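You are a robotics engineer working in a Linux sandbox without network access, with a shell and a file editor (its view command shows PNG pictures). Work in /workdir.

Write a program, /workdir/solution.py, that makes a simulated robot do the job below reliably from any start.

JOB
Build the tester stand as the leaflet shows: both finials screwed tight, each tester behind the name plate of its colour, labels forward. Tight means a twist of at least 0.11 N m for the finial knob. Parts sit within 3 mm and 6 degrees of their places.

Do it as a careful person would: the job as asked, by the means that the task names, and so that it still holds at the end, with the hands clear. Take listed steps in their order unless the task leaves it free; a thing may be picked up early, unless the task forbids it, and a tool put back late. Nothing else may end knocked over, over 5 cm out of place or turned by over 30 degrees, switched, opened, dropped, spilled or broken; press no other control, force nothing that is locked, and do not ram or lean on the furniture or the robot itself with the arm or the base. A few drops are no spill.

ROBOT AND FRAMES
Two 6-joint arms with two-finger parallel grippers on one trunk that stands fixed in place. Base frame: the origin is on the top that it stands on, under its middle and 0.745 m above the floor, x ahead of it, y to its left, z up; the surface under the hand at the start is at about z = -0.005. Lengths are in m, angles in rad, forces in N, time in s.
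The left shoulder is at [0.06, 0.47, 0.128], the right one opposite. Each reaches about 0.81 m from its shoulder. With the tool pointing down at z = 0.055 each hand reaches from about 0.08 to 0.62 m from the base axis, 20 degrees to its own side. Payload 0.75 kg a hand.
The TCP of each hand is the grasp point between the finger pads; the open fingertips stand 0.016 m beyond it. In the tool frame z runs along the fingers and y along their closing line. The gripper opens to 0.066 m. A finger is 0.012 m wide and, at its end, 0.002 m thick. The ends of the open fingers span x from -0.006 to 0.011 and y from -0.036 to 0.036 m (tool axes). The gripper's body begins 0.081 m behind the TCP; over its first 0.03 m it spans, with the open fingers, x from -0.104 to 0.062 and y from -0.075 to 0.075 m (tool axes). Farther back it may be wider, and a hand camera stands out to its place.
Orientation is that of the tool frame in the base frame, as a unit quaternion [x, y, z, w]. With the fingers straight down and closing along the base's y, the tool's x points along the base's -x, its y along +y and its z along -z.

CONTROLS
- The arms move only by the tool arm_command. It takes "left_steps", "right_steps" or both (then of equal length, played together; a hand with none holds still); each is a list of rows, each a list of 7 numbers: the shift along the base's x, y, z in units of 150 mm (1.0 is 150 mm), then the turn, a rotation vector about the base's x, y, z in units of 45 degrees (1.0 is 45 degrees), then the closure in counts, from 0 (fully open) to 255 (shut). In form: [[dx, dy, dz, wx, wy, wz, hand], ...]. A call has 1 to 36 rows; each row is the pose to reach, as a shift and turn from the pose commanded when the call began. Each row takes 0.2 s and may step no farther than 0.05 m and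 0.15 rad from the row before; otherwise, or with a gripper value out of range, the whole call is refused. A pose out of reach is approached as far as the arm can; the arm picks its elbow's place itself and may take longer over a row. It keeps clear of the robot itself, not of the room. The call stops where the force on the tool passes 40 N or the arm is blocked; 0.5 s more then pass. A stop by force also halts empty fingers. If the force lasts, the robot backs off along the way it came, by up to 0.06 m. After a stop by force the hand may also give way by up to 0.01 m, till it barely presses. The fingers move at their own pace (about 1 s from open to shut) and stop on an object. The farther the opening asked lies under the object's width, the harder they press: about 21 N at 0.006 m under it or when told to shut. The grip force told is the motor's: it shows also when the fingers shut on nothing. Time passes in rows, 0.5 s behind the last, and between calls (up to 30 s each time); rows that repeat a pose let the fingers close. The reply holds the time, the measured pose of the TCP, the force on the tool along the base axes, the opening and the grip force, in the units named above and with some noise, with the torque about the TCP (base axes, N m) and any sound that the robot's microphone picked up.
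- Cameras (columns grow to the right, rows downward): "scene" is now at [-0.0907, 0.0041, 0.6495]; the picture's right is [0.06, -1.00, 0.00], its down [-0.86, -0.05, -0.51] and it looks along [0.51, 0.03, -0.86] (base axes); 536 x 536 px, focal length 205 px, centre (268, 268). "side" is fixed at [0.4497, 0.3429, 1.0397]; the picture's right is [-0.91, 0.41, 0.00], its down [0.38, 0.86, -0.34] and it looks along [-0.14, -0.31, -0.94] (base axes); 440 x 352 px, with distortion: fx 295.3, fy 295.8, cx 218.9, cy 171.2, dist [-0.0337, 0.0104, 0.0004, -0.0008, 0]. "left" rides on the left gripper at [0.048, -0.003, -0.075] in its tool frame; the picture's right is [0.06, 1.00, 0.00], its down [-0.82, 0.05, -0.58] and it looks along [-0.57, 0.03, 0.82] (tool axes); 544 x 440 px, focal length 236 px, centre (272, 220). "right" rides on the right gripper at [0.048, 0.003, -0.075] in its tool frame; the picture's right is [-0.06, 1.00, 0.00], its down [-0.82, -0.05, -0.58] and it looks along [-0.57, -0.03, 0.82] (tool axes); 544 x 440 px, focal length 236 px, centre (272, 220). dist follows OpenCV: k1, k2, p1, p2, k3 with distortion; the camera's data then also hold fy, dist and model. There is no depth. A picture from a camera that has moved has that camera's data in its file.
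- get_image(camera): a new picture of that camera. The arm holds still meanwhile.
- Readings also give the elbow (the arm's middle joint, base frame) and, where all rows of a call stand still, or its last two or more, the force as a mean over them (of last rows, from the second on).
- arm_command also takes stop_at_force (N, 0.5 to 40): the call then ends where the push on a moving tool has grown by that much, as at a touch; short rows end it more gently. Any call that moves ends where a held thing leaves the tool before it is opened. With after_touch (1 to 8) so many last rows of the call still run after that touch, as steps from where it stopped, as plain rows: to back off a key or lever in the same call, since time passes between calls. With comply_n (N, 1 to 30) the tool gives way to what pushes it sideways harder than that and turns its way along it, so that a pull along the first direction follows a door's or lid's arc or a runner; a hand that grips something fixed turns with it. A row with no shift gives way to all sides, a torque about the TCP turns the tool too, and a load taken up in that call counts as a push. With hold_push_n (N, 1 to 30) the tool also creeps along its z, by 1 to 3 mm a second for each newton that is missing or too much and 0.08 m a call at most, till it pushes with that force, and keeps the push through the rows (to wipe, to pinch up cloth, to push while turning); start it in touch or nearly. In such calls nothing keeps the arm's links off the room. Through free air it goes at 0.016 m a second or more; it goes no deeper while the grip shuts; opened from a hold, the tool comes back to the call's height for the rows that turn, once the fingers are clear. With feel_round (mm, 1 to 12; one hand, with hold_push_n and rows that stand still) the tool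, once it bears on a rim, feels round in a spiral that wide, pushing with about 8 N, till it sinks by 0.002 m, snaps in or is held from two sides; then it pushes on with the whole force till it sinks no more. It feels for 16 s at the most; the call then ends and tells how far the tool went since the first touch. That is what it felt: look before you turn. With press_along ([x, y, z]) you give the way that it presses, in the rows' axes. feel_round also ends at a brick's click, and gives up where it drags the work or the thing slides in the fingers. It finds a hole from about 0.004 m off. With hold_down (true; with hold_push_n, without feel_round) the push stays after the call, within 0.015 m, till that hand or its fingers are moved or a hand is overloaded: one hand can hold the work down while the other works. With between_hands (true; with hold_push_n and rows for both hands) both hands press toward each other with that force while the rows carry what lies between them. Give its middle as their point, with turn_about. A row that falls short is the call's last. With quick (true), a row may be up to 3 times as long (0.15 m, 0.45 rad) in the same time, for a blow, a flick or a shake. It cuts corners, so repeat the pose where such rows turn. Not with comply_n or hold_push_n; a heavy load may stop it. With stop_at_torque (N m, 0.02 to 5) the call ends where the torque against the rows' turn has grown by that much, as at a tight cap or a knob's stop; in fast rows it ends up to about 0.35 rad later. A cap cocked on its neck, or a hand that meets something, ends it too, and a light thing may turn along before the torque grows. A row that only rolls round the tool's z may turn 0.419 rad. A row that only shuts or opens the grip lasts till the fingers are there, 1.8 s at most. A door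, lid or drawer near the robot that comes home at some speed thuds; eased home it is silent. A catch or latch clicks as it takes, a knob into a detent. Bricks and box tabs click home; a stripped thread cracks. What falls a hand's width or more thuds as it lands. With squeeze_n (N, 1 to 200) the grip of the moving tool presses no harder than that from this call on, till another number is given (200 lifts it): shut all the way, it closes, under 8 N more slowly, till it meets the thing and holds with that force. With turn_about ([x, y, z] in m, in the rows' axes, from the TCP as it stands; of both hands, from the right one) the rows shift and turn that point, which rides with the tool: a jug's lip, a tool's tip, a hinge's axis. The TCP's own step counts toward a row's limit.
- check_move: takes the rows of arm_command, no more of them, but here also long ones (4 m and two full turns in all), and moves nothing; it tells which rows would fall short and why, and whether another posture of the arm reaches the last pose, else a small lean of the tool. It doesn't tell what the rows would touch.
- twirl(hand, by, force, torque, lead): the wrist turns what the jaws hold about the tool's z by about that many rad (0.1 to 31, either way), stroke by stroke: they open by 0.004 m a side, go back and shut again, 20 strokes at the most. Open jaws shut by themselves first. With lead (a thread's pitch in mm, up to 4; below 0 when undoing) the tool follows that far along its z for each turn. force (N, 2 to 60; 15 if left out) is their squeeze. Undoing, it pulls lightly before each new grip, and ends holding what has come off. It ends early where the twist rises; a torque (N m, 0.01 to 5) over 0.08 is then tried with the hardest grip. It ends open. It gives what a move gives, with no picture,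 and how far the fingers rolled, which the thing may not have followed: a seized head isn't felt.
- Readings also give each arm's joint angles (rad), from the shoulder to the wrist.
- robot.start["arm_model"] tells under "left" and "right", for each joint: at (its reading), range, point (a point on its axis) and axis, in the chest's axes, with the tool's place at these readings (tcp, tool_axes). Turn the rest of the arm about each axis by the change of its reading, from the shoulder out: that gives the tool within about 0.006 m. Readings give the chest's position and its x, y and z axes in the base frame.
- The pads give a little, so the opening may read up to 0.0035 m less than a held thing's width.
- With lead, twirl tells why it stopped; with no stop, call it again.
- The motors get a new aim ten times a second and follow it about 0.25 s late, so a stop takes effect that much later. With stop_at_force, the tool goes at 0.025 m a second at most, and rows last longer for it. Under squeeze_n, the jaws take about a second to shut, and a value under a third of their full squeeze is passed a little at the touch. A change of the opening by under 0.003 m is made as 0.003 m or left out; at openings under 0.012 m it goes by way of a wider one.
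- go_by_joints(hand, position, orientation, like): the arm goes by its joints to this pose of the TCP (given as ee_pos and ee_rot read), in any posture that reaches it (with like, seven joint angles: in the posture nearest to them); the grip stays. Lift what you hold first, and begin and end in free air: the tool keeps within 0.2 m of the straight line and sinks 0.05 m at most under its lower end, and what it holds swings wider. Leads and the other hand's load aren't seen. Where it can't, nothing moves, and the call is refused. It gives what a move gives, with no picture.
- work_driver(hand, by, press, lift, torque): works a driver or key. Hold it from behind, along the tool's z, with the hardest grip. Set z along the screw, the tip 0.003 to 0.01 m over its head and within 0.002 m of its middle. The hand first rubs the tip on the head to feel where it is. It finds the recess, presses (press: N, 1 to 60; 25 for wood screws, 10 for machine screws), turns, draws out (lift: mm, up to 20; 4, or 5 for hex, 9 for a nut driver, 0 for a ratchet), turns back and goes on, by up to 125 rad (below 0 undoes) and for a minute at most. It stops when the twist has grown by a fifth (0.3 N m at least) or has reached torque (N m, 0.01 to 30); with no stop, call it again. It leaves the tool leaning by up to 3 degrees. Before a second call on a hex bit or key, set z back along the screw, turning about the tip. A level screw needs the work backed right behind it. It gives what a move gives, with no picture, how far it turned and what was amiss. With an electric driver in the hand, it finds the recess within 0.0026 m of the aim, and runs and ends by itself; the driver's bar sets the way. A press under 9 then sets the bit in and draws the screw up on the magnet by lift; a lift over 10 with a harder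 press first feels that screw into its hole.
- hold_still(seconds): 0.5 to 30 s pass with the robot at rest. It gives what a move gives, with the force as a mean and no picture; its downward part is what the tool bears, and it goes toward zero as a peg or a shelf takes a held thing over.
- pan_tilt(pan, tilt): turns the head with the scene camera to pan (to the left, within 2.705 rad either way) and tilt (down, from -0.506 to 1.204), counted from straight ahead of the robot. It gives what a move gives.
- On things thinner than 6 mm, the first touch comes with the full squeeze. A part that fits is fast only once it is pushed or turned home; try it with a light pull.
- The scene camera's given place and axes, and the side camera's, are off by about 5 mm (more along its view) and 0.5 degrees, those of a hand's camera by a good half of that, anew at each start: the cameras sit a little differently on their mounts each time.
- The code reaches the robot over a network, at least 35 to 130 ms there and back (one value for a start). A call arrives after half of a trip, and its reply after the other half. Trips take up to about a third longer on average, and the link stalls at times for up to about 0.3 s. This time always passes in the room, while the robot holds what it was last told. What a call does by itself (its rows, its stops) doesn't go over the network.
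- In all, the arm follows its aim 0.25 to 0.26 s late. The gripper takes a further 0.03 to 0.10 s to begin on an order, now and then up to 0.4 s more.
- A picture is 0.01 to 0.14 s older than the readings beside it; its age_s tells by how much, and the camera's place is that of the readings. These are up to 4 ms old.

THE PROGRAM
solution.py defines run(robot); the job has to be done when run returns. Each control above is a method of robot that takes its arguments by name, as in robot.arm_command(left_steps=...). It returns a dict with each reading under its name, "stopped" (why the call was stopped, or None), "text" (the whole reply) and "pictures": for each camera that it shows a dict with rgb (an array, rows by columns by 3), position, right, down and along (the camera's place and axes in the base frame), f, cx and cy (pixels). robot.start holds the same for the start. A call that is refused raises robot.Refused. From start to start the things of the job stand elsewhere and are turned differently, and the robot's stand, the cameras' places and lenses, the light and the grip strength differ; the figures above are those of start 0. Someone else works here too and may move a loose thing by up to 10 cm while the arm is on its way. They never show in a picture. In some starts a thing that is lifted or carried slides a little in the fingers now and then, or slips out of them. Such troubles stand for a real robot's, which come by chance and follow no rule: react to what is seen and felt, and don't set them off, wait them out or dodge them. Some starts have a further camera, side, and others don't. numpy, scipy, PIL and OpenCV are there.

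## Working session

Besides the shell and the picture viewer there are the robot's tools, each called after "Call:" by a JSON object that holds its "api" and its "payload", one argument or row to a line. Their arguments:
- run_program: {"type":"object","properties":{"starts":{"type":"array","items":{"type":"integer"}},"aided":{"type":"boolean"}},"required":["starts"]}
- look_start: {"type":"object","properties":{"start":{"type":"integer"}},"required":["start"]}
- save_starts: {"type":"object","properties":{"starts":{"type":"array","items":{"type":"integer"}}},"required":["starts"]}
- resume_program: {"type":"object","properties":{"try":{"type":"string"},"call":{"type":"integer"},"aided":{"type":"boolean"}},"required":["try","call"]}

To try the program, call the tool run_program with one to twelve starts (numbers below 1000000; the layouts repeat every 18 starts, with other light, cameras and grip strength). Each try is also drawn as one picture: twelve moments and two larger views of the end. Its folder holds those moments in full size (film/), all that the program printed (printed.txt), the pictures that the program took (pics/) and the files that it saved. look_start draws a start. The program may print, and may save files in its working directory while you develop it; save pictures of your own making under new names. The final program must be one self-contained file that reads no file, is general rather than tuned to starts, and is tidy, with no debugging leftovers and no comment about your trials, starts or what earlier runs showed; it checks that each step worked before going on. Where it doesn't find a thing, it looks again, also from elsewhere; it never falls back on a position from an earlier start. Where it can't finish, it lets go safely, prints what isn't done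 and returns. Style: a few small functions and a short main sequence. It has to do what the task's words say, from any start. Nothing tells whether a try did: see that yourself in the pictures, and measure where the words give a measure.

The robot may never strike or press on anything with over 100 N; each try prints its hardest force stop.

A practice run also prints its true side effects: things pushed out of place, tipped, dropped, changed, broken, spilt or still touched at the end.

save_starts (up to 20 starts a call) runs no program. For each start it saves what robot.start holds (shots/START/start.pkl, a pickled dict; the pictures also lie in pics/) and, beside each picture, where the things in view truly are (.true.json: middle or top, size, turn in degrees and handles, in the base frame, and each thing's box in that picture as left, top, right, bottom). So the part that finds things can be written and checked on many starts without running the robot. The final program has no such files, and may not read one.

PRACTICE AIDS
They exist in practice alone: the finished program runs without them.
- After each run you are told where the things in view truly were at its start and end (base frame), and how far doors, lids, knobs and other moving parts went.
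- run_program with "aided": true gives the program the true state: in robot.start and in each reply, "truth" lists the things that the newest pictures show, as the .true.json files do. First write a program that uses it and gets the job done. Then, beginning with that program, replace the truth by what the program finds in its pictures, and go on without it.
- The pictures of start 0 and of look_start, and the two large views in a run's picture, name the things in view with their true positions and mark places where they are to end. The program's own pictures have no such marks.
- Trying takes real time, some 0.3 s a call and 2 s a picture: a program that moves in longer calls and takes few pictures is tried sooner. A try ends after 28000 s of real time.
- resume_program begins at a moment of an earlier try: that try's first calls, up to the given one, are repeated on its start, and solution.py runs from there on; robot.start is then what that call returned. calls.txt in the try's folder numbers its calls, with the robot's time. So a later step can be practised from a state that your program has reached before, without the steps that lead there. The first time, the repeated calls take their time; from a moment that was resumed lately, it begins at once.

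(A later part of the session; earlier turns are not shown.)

View /workdir/runs/002_start1/pics/000_scene.png

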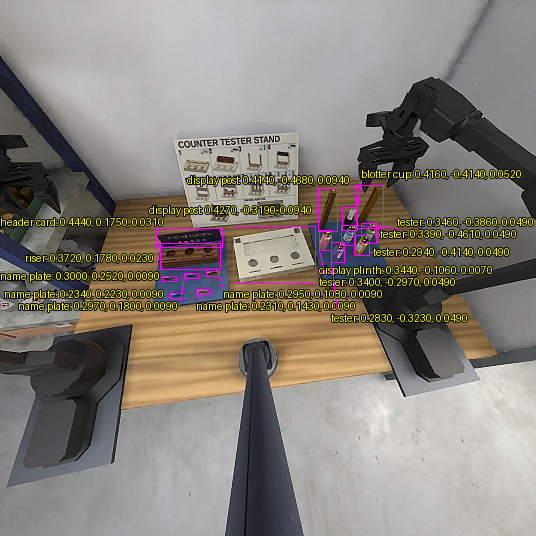

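View /workdir/shots/1/pics/000_scene.png

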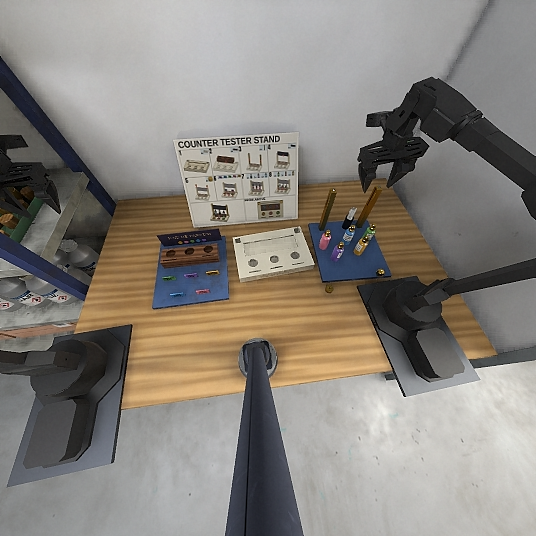

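```bash
cd /workdir; mkdir -p v; cat > montage.py <<'E'
import cv2,numpy as np,sys
for g in range(3):
    ims=[]
    for s in range(g*6,g*6+6):
        im=cv2.imread(f'shots/{s}/pics/000_scene.png')[110:350,110:430]
        im=cv2.resize(im,None,fx=2.4,fy=2.4,interpolation=cv2.INTER_CUBIC)
        cv2.putText(im,str(s),(10,30),0,1,(0,0,255),2)
        ims.append(im)
    cv2.imwrite(f'v/m{g}.png',np.vstack([np.hstack(ims[i:i+2]) for i in (0,2,4)]))
E
python3 montage.py; python3 -c "
import json,glob
for s in range(18):
    seen={}
    for f in glob.glob(f'shots/{s}/pics/*.true.json'):
        d=json.load(open(f))
        for k in d: 
            if k not in('time_s','things'): print(k,d[k])
        for t in d['things']:
            seen[(t['name'],tuple(t.get('centre',t.get('top',[]))))]=t
    print('---',s)
    for k,t in sorted(seen.items()):
        print({a:b for a,b in t.items() if a not in('box',)} if s==0 or t['name'] not in ('display plinth','riser','display post','header card','name plate','tester','blotter cup') else (t['name'],t['centre'],t['yaw'],t['tilt'],t['foot_top_z']))
"
```

```text
--- 0
{'name': 'blotter cup', 'centre': [0.477, -0.317, 0.009], 'size': [0.03, 0.03, 0.094], 'yaw': 87.0, 'tilt': 90, 'foot_top_z': [-0.008, 0.027]}
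{'name': 'display plinth', 'centre': [0.223, 0.002, 0.011], 'size': [0.26, 0.176, 0.032], 'yaw': 82.0, 'tilt': 0, 'foot_top_z': [-0.005, 0.027]}
{'name': 'display post', 'centre': [0.387, -0.357, 0.097], 'size': [0.018, 0.022, 0.197], 'yaw': -93.0, 'tilt': 0, 'foot_top_z': [-0.001, 0.196]}
{'name': 'display post', 'centre': [0.394, -0.207, 0.097], 'size': [0.018, 0.022, 0.197], 'yaw': -93.0, 'tilt': 0, 'foot_top_z': [-0.001, 0.196]}
{'name': 'header card', 'centre': [0.397, 0.286, 0.035], 'size': [0.214, 0.003, 0.072], 'yaw': -90.0, 'tilt': 0, 'foot_top_z': [-0.001, 0.071]}
{'name': 'name plate', 'centre': [0.185, 0.246, 0.013], 'size': [0.04, 0.003, 0.028], 'yaw': -90.0, 'tilt': 0, 'foot_top_z': [-0.001, 0.027]}
{'name': 'name plate', 'centre': [0.185, 0.326, 0.013], 'size': [0.04, 0.003, 0.028], 'yaw': -90.0, 'tilt': 0, 'foot_top_z': [-0.001, 0.027]}
{'name': 'name plate', 'centre': [0.25, 0.214, 0.013], 'size': [0.04, 0.003, 0.028], 'yaw': -90.0, 'tilt': 0, 'foot_top_z': [-0.001, 0.027]}
{'name': 'name plate', 'centre': [0.25, 0.286, 0.013], 'size': [0.04, 0.003, 0.028], 'yaw': -90.0, 'tilt': 0, 'foot_top_z': [-0.001, 0.027]}
{'name': 'name plate', 'centre': [0.25, 0.358, 0.013], 'size': [0.04, 0.003, 0.028], 'yaw': -90.0, 'tilt': 0, 'foot_top_z': [-0.001, 0.027]}
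{'name': 'riser', 'centre': [0.312, 0.385, 0.027], 'size': [0.19, 0.056, 0.036], 'yaw': -102.0, 'tilt': 0, 'foot_top_z': [0.009, 0.045]}
{'name': 'tester', 'centre': [0.249, -0.316, 0.053], 'size': [0.03, 0.03, 0.088], 'yaw': -58.0, 'tilt': 0, 'foot_top_z': [0.009, 0.097]}
{'name': 'tester', 'centre': [0.253, -0.236, 0.053], 'size': [0.03, 0.03, 0.088], 'yaw': -108.0, 'tilt': 0, 'foot_top_z': [0.009, 0.097]}
{'name': 'tester', 'centre': [0.313, -0.354, 0.053], 'size': [0.03, 0.03, 0.088], 'yaw': -83.0, 'tilt': 0, 'foot_top_z': [0.009, 0.097]}
{'name': 'tester', 'centre': [0.319, -0.204, 0.053], 'size': [0.03, 0.03, 0.088], 'yaw': -68.0, 'tilt': 0, 'foot_top_z': [0.009, 0.097]}
{'name': 'tester', 'centre': [0.326, -0.262, 0.053], 'size': [0.03, 0.03, 0.088], 'yaw': -8.0, 'tilt': 0, 'foot_top_z': [0.009, 0.097]}
--- 1
('blotter cup', [0.416, -0.414, 0.052], 144.0, 0, [0.005, 0.099])
('display plinth', [0.344, -0.106, 0.007], -88.0, 0, [-0.009, 0.023])
('display post', [0.414, -0.468, 0.094], -95.0, 0, [-0.005, 0.192])
('display post', [0.427, -0.319, 0.094], -95.0, 0, [-0.005, 0.192])
('header card', [0.444, 0.175, 0.031], -92.0, 0, [-0.005, 0.067])
('name plate', [0.231, 0.143, 0.009], -92.0, 0, [-0.005, 0.023])
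('name plate', [0.234, 0.223, 0.009], -92.0, 0, [-0.005, 0.023])
('name plate', [0.295, 0.108, 0.009], -92.0, 0, [-0.005, 0.023])
('name plate', [0.297, 0.18, 0.009], -92.0, 0, [-0.005, 0.023])
('name plate', [0.3, 0.252, 0.009], -92.0, 0, [-0.005, 0.023])
('riser', [0.372, 0.178, 0.023], -92.0, 0, [0.005, 0.041])
('tester', [0.283, -0.323, 0.049], -38.0, 0, [0.005, 0.093])
('tester', [0.294, -0.414, 0.049], 174.0, 0, [0.005, 0.093])
('tester', [0.339, -0.461, 0.049], -85.0, 0, [0.005, 0.093])
('tester', [0.34, -0.297, 0.049], 92.0, 0, [0.005, 0.093])
('tester', [0.346, -0.386, 0.049], -125.0, 0, [0.005, 0.093])
--- 2
('blotter cup', [0.15, -0.335, 0.046], 163.0, 0, [-0.001, 0.093])
('display plinth', [0.342, -0.011, 0.015], -99.0, 0, [-0.001, 0.031])
('display post', [0.397, -0.369, 0.101], -96.0, 0, [0.003, 0.2])
('display post', [0.413, -0.22, 0.101], -96.0, 0, [0.003, 0.2])
('header card', [0.464, 0.287, 0.039], -89.0, 0, [0.003, 0.075])
('name plate', [0.251, 0.323, 0.017], -89.0, 0, [0.003, 0.031])
('name plate', [0.252, 0.243, 0.017], -89.0, 0, [0.003, 0.031])
('name plate', [0.315, 0.356, 0.017], -89.0, 0, [0.003, 0.031])
('name plate', [0.317, 0.284, 0.017], -89.0, 0, [0.003, 0.031])
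('name plate', [0.318, 0.212, 0.017], -89.0, 0, [0.003, 0.031])
('riser', [0.392, 0.286, 0.031], -89.0, 0, [0.013, 0.049])
('tester', [0.27, -0.24, 0.057], -111.0, 0, [0.013, 0.101])
('tester', [0.272, -0.332, 0.057], -80.0, 0, [0.013, 0.101])
('tester', [0.323, -0.361, 0.057], -86.0, 0, [0.013, 0.101])
('tester', [0.33, -0.286, 0.057], -126.0, 0, [0.013, 0.101])
('tester', [0.338, -0.212, 0.057], -71.0, 0, [0.013, 0.101])
--- 3
('blotter cup', [0.334, -0.361, 0.038], 88.0, 0, [-0.009, 0.085])
('display plinth', [0.325, 0.065, 0.007], -151.0, 0, [-0.009, 0.023])
('display post', [0.447, -0.135, 0.094], -84.0, 0, [-0.005, 0.192])
('display post', [0.464, -0.284, 0.094], -84.0, 0, [-0.005, 0.192])
('header card', [0.442, 0.374, 0.031], -84.0, 0, [-0.005, 0.067])
('name plate', [0.227, 0.391, 0.009], -84.0, 0, [-0.005, 0.023])
('name plate', [0.235, 0.311, 0.009], -84.0, 0, [-0.005, 0.023])
('name plate', [0.288, 0.429, 0.009], -84.0, 0, [-0.005, 0.023])
('name plate', [0.296, 0.358, 0.009], -84.0, 0, [-0.005, 0.023])
('name plate', [0.303, 0.286, 0.009], -84.0, 0, [-0.005, 0.023])
('riser', [0.37, 0.366, 0.023], -84.0, 0, [0.005, 0.041])
('tester', [0.312, -0.185, 0.049], -99.0, 0, [0.005, 0.093])
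('tester', [0.325, -0.284, 0.049], -83.0, 0, [0.005, 0.093])
('tester', [0.372, -0.143, 0.049], -59.0, 0, [0.005, 0.093])
('tester', [0.381, -0.218, 0.049], -114.0, 0, [0.005, 0.093])
('tester', [0.408, -0.32, 0.049], 46.0, 0, [0.005, 0.093])
--- 4
('blotter cup', [0.522, -0.385, 0.007], 11.0, 90, [-0.011, 0.025])
('display plinth', [0.327, 0.064, 0.008], -84.0, 0, [-0.008, 0.024])
('display post', [0.49, -0.121, 0.095], -80.0, 0, [-0.004, 0.193])
('display post', [0.515, -0.269, 0.095], -80.0, 0, [-0.004, 0.193])
('header card', [0.429, 0.359, 0.032], -86.0, 0, [-0.004, 0.068])
('name plate', [0.214, 0.382, 0.01], -86.0, 0, [-0.004, 0.024])
('name plate', [0.221, 0.302, 0.01], -86.0, 0, [-0.004, 0.024])
('name plate', [0.277, 0.419, 0.01], -86.0, 0, [-0.004, 0.024])
('name plate', [0.282, 0.347, 0.01], -86.0, 0, [-0.004, 0.024])
('name plate', [0.288, 0.275, 0.01], -86.0, 0, [-0.004, 0.024])
('riser', [0.357, 0.353, 0.024], -86.0, 0, [0.006, 0.042])
('tester', [0.358, -0.179, 0.05], -95.0, 0, [0.006, 0.094])
('tester', [0.371, -0.258, 0.05], -45.0, 0, [0.006, 0.094])
('tester', [0.416, -0.134, 0.05], -55.0, 0, [0.006, 0.094])
('tester', [0.441, -0.282, 0.05], -70.0, 0, [0.006, 0.094])
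('tester', [0.443, -0.215, 0.05], 110.0, 0, [0.006, 0.094])
--- 5
('blotter cup', [0.538, -0.298, 0.013], -86.0, 90, [-0.008, 0.034])
('display plinth', [0.289, -0.004, 0.014], -88.0, 0, [-0.002, 0.03])
('display post', [0.451, -0.208, 0.101], -84.0, 0, [0.002, 0.199])
('display post', [0.467, -0.357, 0.101], -84.0, 0, [0.002, 0.199])
('header card', [0.412, 0.286, 0.038], -83.0, 0, [0.002, 0.074])
('name plate', [0.197, 0.299, 0.016], -83.0, 0, [0.002, 0.03])
('name plate', [0.207, 0.22, 0.016], -83.0, 0, [0.002, 0.03])
('name plate', [0.258, 0.339, 0.016], -83.0, 0, [0.002, 0.03])
('name plate', [0.267, 0.268, 0.016], -83.0, 0, [0.002, 0.03])
('name plate', [0.275, 0.196, 0.016], -83.0, 0, [0.002, 0.03])
('riser', [0.341, 0.277, 0.03], -83.0, 0, [0.012, 0.048])
('tester', [0.315, -0.257, 0.056], -99.0, 0, [0.012, 0.1])
('tester', [0.322, -0.356, 0.056], -139.0, 0, [0.012, 0.1])
('tester', [0.377, -0.216, 0.056], -59.0, 0, [0.012, 0.1])
('tester', [0.392, -0.365, 0.056], -74.0, 0, [0.012, 0.1])
('tester', [0.403, -0.289, 0.056], -135.0, 0, [0.012, 0.1])
--- 6
('blotter cup', [0.528, -0.281, 0.007], -97.0, 90, [-0.011, 0.024])
('display plinth', [0.317, -0.023, 0.008], -168.0, 0, [-0.008, 0.024])
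('display post', [0.425, -0.368, 0.094], -95.0, 0, [-0.004, 0.193])
('display post', [0.438, -0.219, 0.094], -95.0, 0, [-0.004, 0.193])
('header card', [0.46, 0.242, 0.032], -97.0, 0, [-0.004, 0.068])
('name plate', [0.245, 0.228, 0.01], -97.0, 0, [-0.004, 0.024])
('name plate', [0.254, 0.308, 0.01], -97.0, 0, [-0.004, 0.024])
('name plate', [0.305, 0.188, 0.01], -97.0, 0, [-0.004, 0.024])
('name plate', [0.314, 0.26, 0.01], -97.0, 0, [-0.004, 0.024])
('name plate', [0.323, 0.331, 0.01], -97.0, 0, [-0.004, 0.024])
('riser', [0.388, 0.251, 0.024], -97.0, 0, [0.006, 0.042])
('tester', [0.289, -0.322, 0.05], -60.0, 0, [0.006, 0.094])
('tester', [0.295, -0.242, 0.05], -110.0, 0, [0.006, 0.094])
('tester', [0.351, -0.362, 0.05], -85.0, 0, [0.006, 0.094])
('tester', [0.357, -0.287, 0.05], -125.0, 0, [0.006, 0.094])
('tester', [0.363, -0.213, 0.05], -70.0, 0, [0.006, 0.094])
--- 7
('blotter cup', [0.345, -0.507, 0.009], 6.0, 90, [-0.011, 0.029])
('display plinth', [0.373, -0.039, 0.01], -81.0, 0, [-0.006, 0.026])
('display post', [0.49, -0.236, 0.096], -84.0, 0, [-0.002, 0.195])
('display post', [0.504, -0.386, 0.096], -84.0, 0, [-0.002, 0.195])
('header card', [0.44, 0.282, 0.034], -77.0, 0, [-0.002, 0.07])
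('name plate', [0.224, 0.274, 0.012], -77.0, 0, [-0.002, 0.026])
('name plate', [0.242, 0.196, 0.012], -77.0, 0, [-0.002, 0.026])
('name plate', [0.281, 0.32, 0.012], -77.0, 0, [-0.002, 0.026])
('name plate', [0.297, 0.25, 0.012], -77.0, 0, [-0.002, 0.026])
('name plate', [0.313, 0.179, 0.012], -77.0, 0, [-0.002, 0.026])
('riser', [0.369, 0.295, 0.026], -73.0, 0, [0.008, 0.044])
('tester', [0.354, -0.285, 0.052], -99.0, 0, [0.008, 0.096])
('tester', [0.362, -0.364, 0.052], -49.0, 0, [0.008, 0.096])
('tester', [0.411, -0.323, 0.052], -79.0, 0, [0.008, 0.096])
('tester', [0.415, -0.244, 0.052], -59.0, 0, [0.008, 0.096])
('tester', [0.431, -0.406, 0.052], 155.0, 0, [0.008, 0.096])
--- 8
('blotter cup', [0.571, -0.23, 0.006], -88.0, 90, [-0.012, 0.023])
('display plinth', [0.34, 0.008, 0.007], -87.0, 0, [-0.009, 0.023])
('display post', [0.459, -0.186, 0.094], -87.0, 0, [-0.005, 0.192])
('display post', [0.467, -0.336, 0.094], -87.0, 0, [-0.005, 0.192])
('header card', [0.458, 0.294, 0.031], -93.0, 0, [-0.005, 0.067])
('name plate', [0.244, 0.266, 0.009], -93.0, 0, [-0.005, 0.023])
('name plate', [0.249, 0.346, 0.009], -93.0, 0, [-0.005, 0.023])
('name plate', [0.308, 0.23, 0.009], -93.0, 0, [-0.005, 0.023])
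('name plate', [0.312, 0.302, 0.009], -93.0, 0, [-0.005, 0.023])
('name plate', [0.316, 0.374, 0.009], -93.0, 0, [-0.005, 0.023])
('riser', [0.386, 0.298, 0.023], -93.0, 0, [0.005, 0.041])
('tester', [0.321, -0.228, 0.049], -102.0, 0, [0.005, 0.093])
('tester', [0.325, -0.308, 0.049], -52.0, 0, [0.005, 0.093])
('tester', [0.383, -0.353, 0.049], -37.0, 0, [0.005, 0.093])
('tester', [0.384, -0.19, 0.049], -62.0, 0, [0.005, 0.093])
('tester', [0.388, -0.265, 0.049], -117.0, 0, [0.005, 0.093])
--- 9
('blotter cup', [0.435, -0.488, 0.006], 8.0, 90, [-0.01, 0.023])
('display plinth', [0.279, -0.041, 0.007], -79.0, 0, [-0.009, 0.023])
('display post', [0.461, -0.232, 0.094], -87.0, 0, [-0.005, 0.192])
('display post', [0.469, -0.382, 0.094], -87.0, 0, [-0.005, 0.192])
('header card', [0.393, 0.258, 0.031], -88.0, 0, [-0.005, 0.067])
('name plate', [0.18, 0.292, 0.009], -88.0, 0, [-0.005, 0.023])
('name plate', [0.182, 0.212, 0.009], -88.0, 0, [-0.005, 0.023])
('name plate', [0.244, 0.325, 0.009], -88.0, 0, [-0.005, 0.023])
('name plate', [0.246, 0.253, 0.009], -88.0, 0, [-0.005, 0.023])
('name plate', [0.248, 0.181, 0.009], -88.0, 0, [-0.005, 0.023])
('riser', [0.321, 0.256, 0.023], -88.0, 0, [0.005, 0.041])
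('tester', [0.323, -0.275, 0.049], -102.0, 0, [0.005, 0.093])
('tester', [0.344, -0.374, 0.049], -85.0, 0, [0.005, 0.093])
('tester', [0.372, -0.241, 0.049], 66.0, 0, [0.005, 0.093])
('tester', [0.39, -0.311, 0.049], -117.0, 0, [0.005, 0.093])
('tester', [0.394, -0.386, 0.049], -77.0, 0, [0.005, 0.093])
--- 10
('blotter cup', [0.449, -0.299, 0.061], -86.0, 0, [0.014, 0.108])
('display plinth', [0.292, -0.027, 0.016], -166.0, 0, [0.0, 0.032])
('display post', [0.443, -0.224, 0.103], -86.0, 0, [0.004, 0.201])
('display post', [0.455, -0.374, 0.103], -86.0, 0, [0.004, 0.201])
('header card', [0.418, 0.293, 0.04], -78.0, 0, [0.004, 0.076])
('name plate', [0.202, 0.287, 0.018], -78.0, 0, [0.004, 0.032])
('name plate', [0.219, 0.209, 0.018], -78.0, 0, [0.004, 0.032])
('name plate', [0.259, 0.332, 0.018], -78.0, 0, [0.004, 0.032])
('name plate', [0.274, 0.262, 0.018], -78.0, 0, [0.004, 0.032])
('name plate', [0.29, 0.192, 0.018], -78.0, 0, [0.004, 0.032])
('riser', [0.348, 0.278, 0.032], -78.0, 0, [0.014, 0.05])
('tester', [0.306, -0.27, 0.058], -101.0, 0, [0.014, 0.102])
('tester', [0.312, -0.35, 0.058], -51.0, 0, [0.014, 0.102])
('tester', [0.368, -0.23, 0.058], -61.0, 0, [0.014, 0.102])
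('tester', [0.374, -0.305, 0.058], -116.0, 0, [0.014, 0.102])
('tester', [0.38, -0.379, 0.058], -76.0, 0, [0.014, 0.102])
--- 11
('blotter cup', [0.289, -0.449, 0.011], -169.0, 90, [-0.009, 0.031])
('display plinth', [0.31, 0.027, 0.012], -90.0, 0, [-0.004, 0.028])
('display post', [0.436, -0.167, 0.098], -83.0, 0, [0.0, 0.197])
('display post', [0.456, -0.316, 0.098], -83.0, 0, [0.0, 0.197])
('header card', [0.44, 0.334, 0.036], -81.0, 0, [0.0, 0.072])
('name plate', [0.224, 0.341, 0.014], -81.0, 0, [0.0, 0.028])
('name plate', [0.236, 0.262, 0.014], -81.0, 0, [0.0, 0.028])
('name plate', [0.283, 0.383, 0.014], -81.0, 0, [0.0, 0.028])
('name plate', [0.294, 0.311, 0.014], -81.0, 0, [0.0, 0.028])
('name plate', [0.305, 0.24, 0.014], -81.0, 0, [0.0, 0.028])
('riser', [0.356, 0.368, 0.028], -97.0, 0, [0.01, 0.046])
('tester', [0.302, -0.22, 0.054], -98.0, 0, [0.01, 0.098])
('tester', [0.322, -0.314, 0.054], -47.0, 0, [0.01, 0.098])
('tester', [0.362, -0.177, 0.054], -58.0, 0, [0.01, 0.098])
('tester', [0.372, -0.251, 0.054], -113.0, 0, [0.01, 0.098])
('tester', [0.381, -0.326, 0.054], -73.0, 0, [0.01, 0.098])
--- 12
('blotter cup', [0.325, -0.487, 0.005], -176.0, 90, [-0.012, 0.023])
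('display plinth', [0.284, -0.019, 0.007], 20.0, 0, [-0.009, 0.023])
('display post', [0.436, -0.226, 0.093], -86.0, 0, [-0.005, 0.192])
('display post', [0.447, -0.376, 0.093], -86.0, 0, [-0.005, 0.192])
('header card', [0.392, 0.309, 0.031], -78.0, 0, [-0.005, 0.067])
('name plate', [0.176, 0.303, 0.009], -78.0, 0, [-0.005, 0.023])
('name plate', [0.193, 0.225, 0.009], -78.0, 0, [-0.005, 0.023])
('name plate', [0.233, 0.348, 0.009], -78.0, 0, [-0.005, 0.023])
('name plate', [0.248, 0.278, 0.009], -78.0, 0, [-0.005, 0.023])
('name plate', [0.264, 0.208, 0.009], -78.0, 0, [-0.005, 0.023])
('riser', [0.321, 0.294, 0.023], -78.0, 0, [0.005, 0.041])
('tester', [0.299, -0.272, 0.049], -101.0, 0, [0.005, 0.093])
('tester', [0.305, -0.352, 0.049], -51.0, 0, [0.005, 0.093])
('tester', [0.367, -0.307, 0.049], -116.0, 0, [0.005, 0.093])
('tester', [0.372, -0.382, 0.049], -76.0, 0, [0.005, 0.093])
('tester', [0.378, -0.214, 0.049], 156.0, 0, [0.005, 0.093])
--- 13
('blotter cup', [0.504, -0.424, 0.013], 89.0, 90, [-0.005, 0.03])
('display plinth', [0.277, -0.029, 0.014], -90.0, 0, [-0.002, 0.03])
('display post', [0.412, -0.382, 0.101], -91.0, 0, [0.002, 0.199])
('display post', [0.415, -0.232, 0.101], -91.0, 0, [0.002, 0.199])
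('header card', [0.39, 0.321, 0.038], -73.0, 0, [0.002, 0.074])
('name plate', [0.176, 0.299, 0.016], -73.0, 0, [0.002, 0.03])
('name plate', [0.199, 0.222, 0.016], -73.0, 0, [0.002, 0.03])
('name plate', [0.229, 0.348, 0.016], -73.0, 0, [0.002, 0.03])
('name plate', [0.249, 0.279, 0.016], -73.0, 0, [0.002, 0.03])
('name plate', [0.27, 0.21, 0.016], -73.0, 0, [0.002, 0.03])
('riser', [0.326, 0.345, 0.03], -73.0, 0, [0.012, 0.048])
('tester', [0.256, -0.264, 0.056], 92.0, 0, [0.012, 0.1])
('tester', [0.273, -0.344, 0.056], -56.0, 0, [0.012, 0.1])
('tester', [0.337, -0.381, 0.056], -81.0, 0, [0.012, 0.1])
('tester', [0.34, -0.231, 0.056], -66.0, 0, [0.012, 0.1])
('tester', [0.358, -0.313, 0.056], 169.0, 0, [0.012, 0.1])
--- 14
('blotter cup', [0.546, -0.254, 0.006], -84.0, 90, [-0.015, 0.027])
('display plinth', [0.373, -0.003, 0.007], 6.0, 0, [-0.009, 0.023])
('display post', [0.453, -0.192, 0.094], -88.0, 0, [-0.005, 0.192])
('display post', [0.457, -0.342, 0.094], -88.0, 0, [-0.005, 0.192])
('header card', [0.463, 0.27, 0.031], -88.0, 0, [-0.005, 0.067])
('name plate', [0.25, 0.303, 0.009], -88.0, 0, [-0.005, 0.023])
('name plate', [0.252, 0.223, 0.009], -88.0, 0, [-0.005, 0.023])
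('name plate', [0.314, 0.337, 0.009], -88.0, 0, [-0.005, 0.023])
('name plate', [0.316, 0.265, 0.009], -88.0, 0, [-0.005, 0.023])
('name plate', [0.318, 0.193, 0.009], -88.0, 0, [-0.005, 0.023])
('riser', [0.373, 0.297, 0.023], 91.0, 0, [0.005, 0.041])
('tester', [0.314, -0.231, 0.049], -103.0, 0, [0.005, 0.093])
('tester', [0.316, -0.311, 0.049], -53.0, 0, [0.005, 0.093])
('tester', [0.369, -0.262, 0.049], 55.0, 0, [0.005, 0.093])
('tester', [0.378, -0.195, 0.049], -63.0, 0, [0.005, 0.093])
('tester', [0.382, -0.344, 0.049], -78.0, 0, [0.005, 0.093])
--- 15
('blotter cup', [0.446, -0.082, 0.008], -47.0, 90, [-0.01, 0.025])
('display plinth', [0.298, 0.049, 0.009], 166.0, 0, [-0.007, 0.025])
('display post', [0.416, -0.325, 0.095], -91.0, 0, [-0.003, 0.194])
('display post', [0.417, -0.175, 0.095], -91.0, 0, [-0.003, 0.194])
('header card', [0.447, 0.309, 0.033], -96.0, 0, [-0.003, 0.069])
('name plate', [0.232, 0.292, 0.011], -96.0, 0, [-0.003, 0.025])
('name plate', [0.24, 0.371, 0.011], -96.0, 0, [-0.003, 0.025])
('name plate', [0.293, 0.253, 0.011], -96.0, 0, [-0.003, 0.025])
('name plate', [0.301, 0.324, 0.011], -96.0, 0, [-0.003, 0.025])
('name plate', [0.308, 0.396, 0.011], -96.0, 0, [-0.003, 0.025])
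('riser', [0.375, 0.316, 0.025], -96.0, 0, [0.007, 0.043])
('tester', [0.276, -0.288, 0.051], -56.0, 0, [0.007, 0.095])
('tester', [0.277, -0.208, 0.051], -106.0, 0, [0.007, 0.095])
('tester', [0.341, -0.324, 0.051], -81.0, 0, [0.007, 0.095])
('tester', [0.341, -0.249, 0.051], -121.0, 0, [0.007, 0.095])
('tester', [0.342, -0.174, 0.051], -66.0, 0, [0.007, 0.095])
--- 16
('blotter cup', [0.461, -0.086, 0.014], -5.0, 90, [-0.004, 0.031])
('display plinth', [0.305, 0.036, 0.015], -88.0, 0, [-0.001, 0.031])
('display post', [0.441, -0.337, 0.102], -95.0, 0, [0.003, 0.2])
('display post', [0.455, -0.187, 0.102], -95.0, 0, [0.003, 0.2])
('header card', [0.468, 0.327, 0.039], -89.0, 0, [0.003, 0.075])
('name plate', [0.255, 0.363, 0.017], -89.0, 0, [0.003, 0.031])
('name plate', [0.257, 0.283, 0.017], -89.0, 0, [0.003, 0.031])
('name plate', [0.32, 0.396, 0.017], -89.0, 0, [0.003, 0.031])
('name plate', [0.321, 0.324, 0.017], -89.0, 0, [0.003, 0.031])
('name plate', [0.322, 0.252, 0.017], -89.0, 0, [0.003, 0.031])
('riser', [0.376, 0.351, 0.031], -95.0, 0, [0.013, 0.049])
('tester', [0.305, -0.288, 0.057], -60.0, 0, [0.013, 0.101])
('tester', [0.312, -0.209, 0.057], -110.0, 0, [0.013, 0.101])
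('tester', [0.366, -0.329, 0.057], -85.0, 0, [0.013, 0.101])
('tester', [0.373, -0.255, 0.057], -125.0, 0, [0.013, 0.101])
('tester', [0.375, -0.172, 0.057], -61.0, 0, [0.013, 0.101])
--- 17
('blotter cup', [0.483, -0.263, 0.051], -145.0, 0, [0.004, 0.098])
('display plinth', [0.33, 0.005, 0.006], -87.0, 0, [-0.01, 0.022])
('display post', [0.458, -0.356, 0.093], -94.0, 0, [-0.006, 0.191])
('display post', [0.468, -0.206, 0.093], -94.0, 0, [-0.006, 0.191])
('header card', [0.449, 0.296, 0.03], -87.0, 0, [-0.006, 0.066])
('name plate', [0.235, 0.324, 0.008], -87.0, 0, [-0.006, 0.022])
('name plate', [0.24, 0.244, 0.008], -87.0, 0, [-0.006, 0.022])
('name plate', [0.298, 0.36, 0.008], -87.0, 0, [-0.006, 0.022])
('name plate', [0.302, 0.288, 0.008], -87.0, 0, [-0.006, 0.022])
('name plate', [0.306, 0.216, 0.008], -87.0, 0, [-0.006, 0.022])
('riser', [0.377, 0.292, 0.022], -87.0, 0, [0.004, 0.04])
('tester', [0.321, -0.312, 0.048], -59.0, 0, [0.004, 0.092])
('tester', [0.328, -0.241, 0.048], 39.0, 0, [0.004, 0.092])
('tester', [0.383, -0.351, 0.048], -84.0, 0, [0.004, 0.092])
('tester', [0.388, -0.276, 0.048], -124.0, 0, [0.004, 0.092])
('tester', [0.393, -0.201, 0.048], -69.0, 0, [0.004, 0.092])
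```

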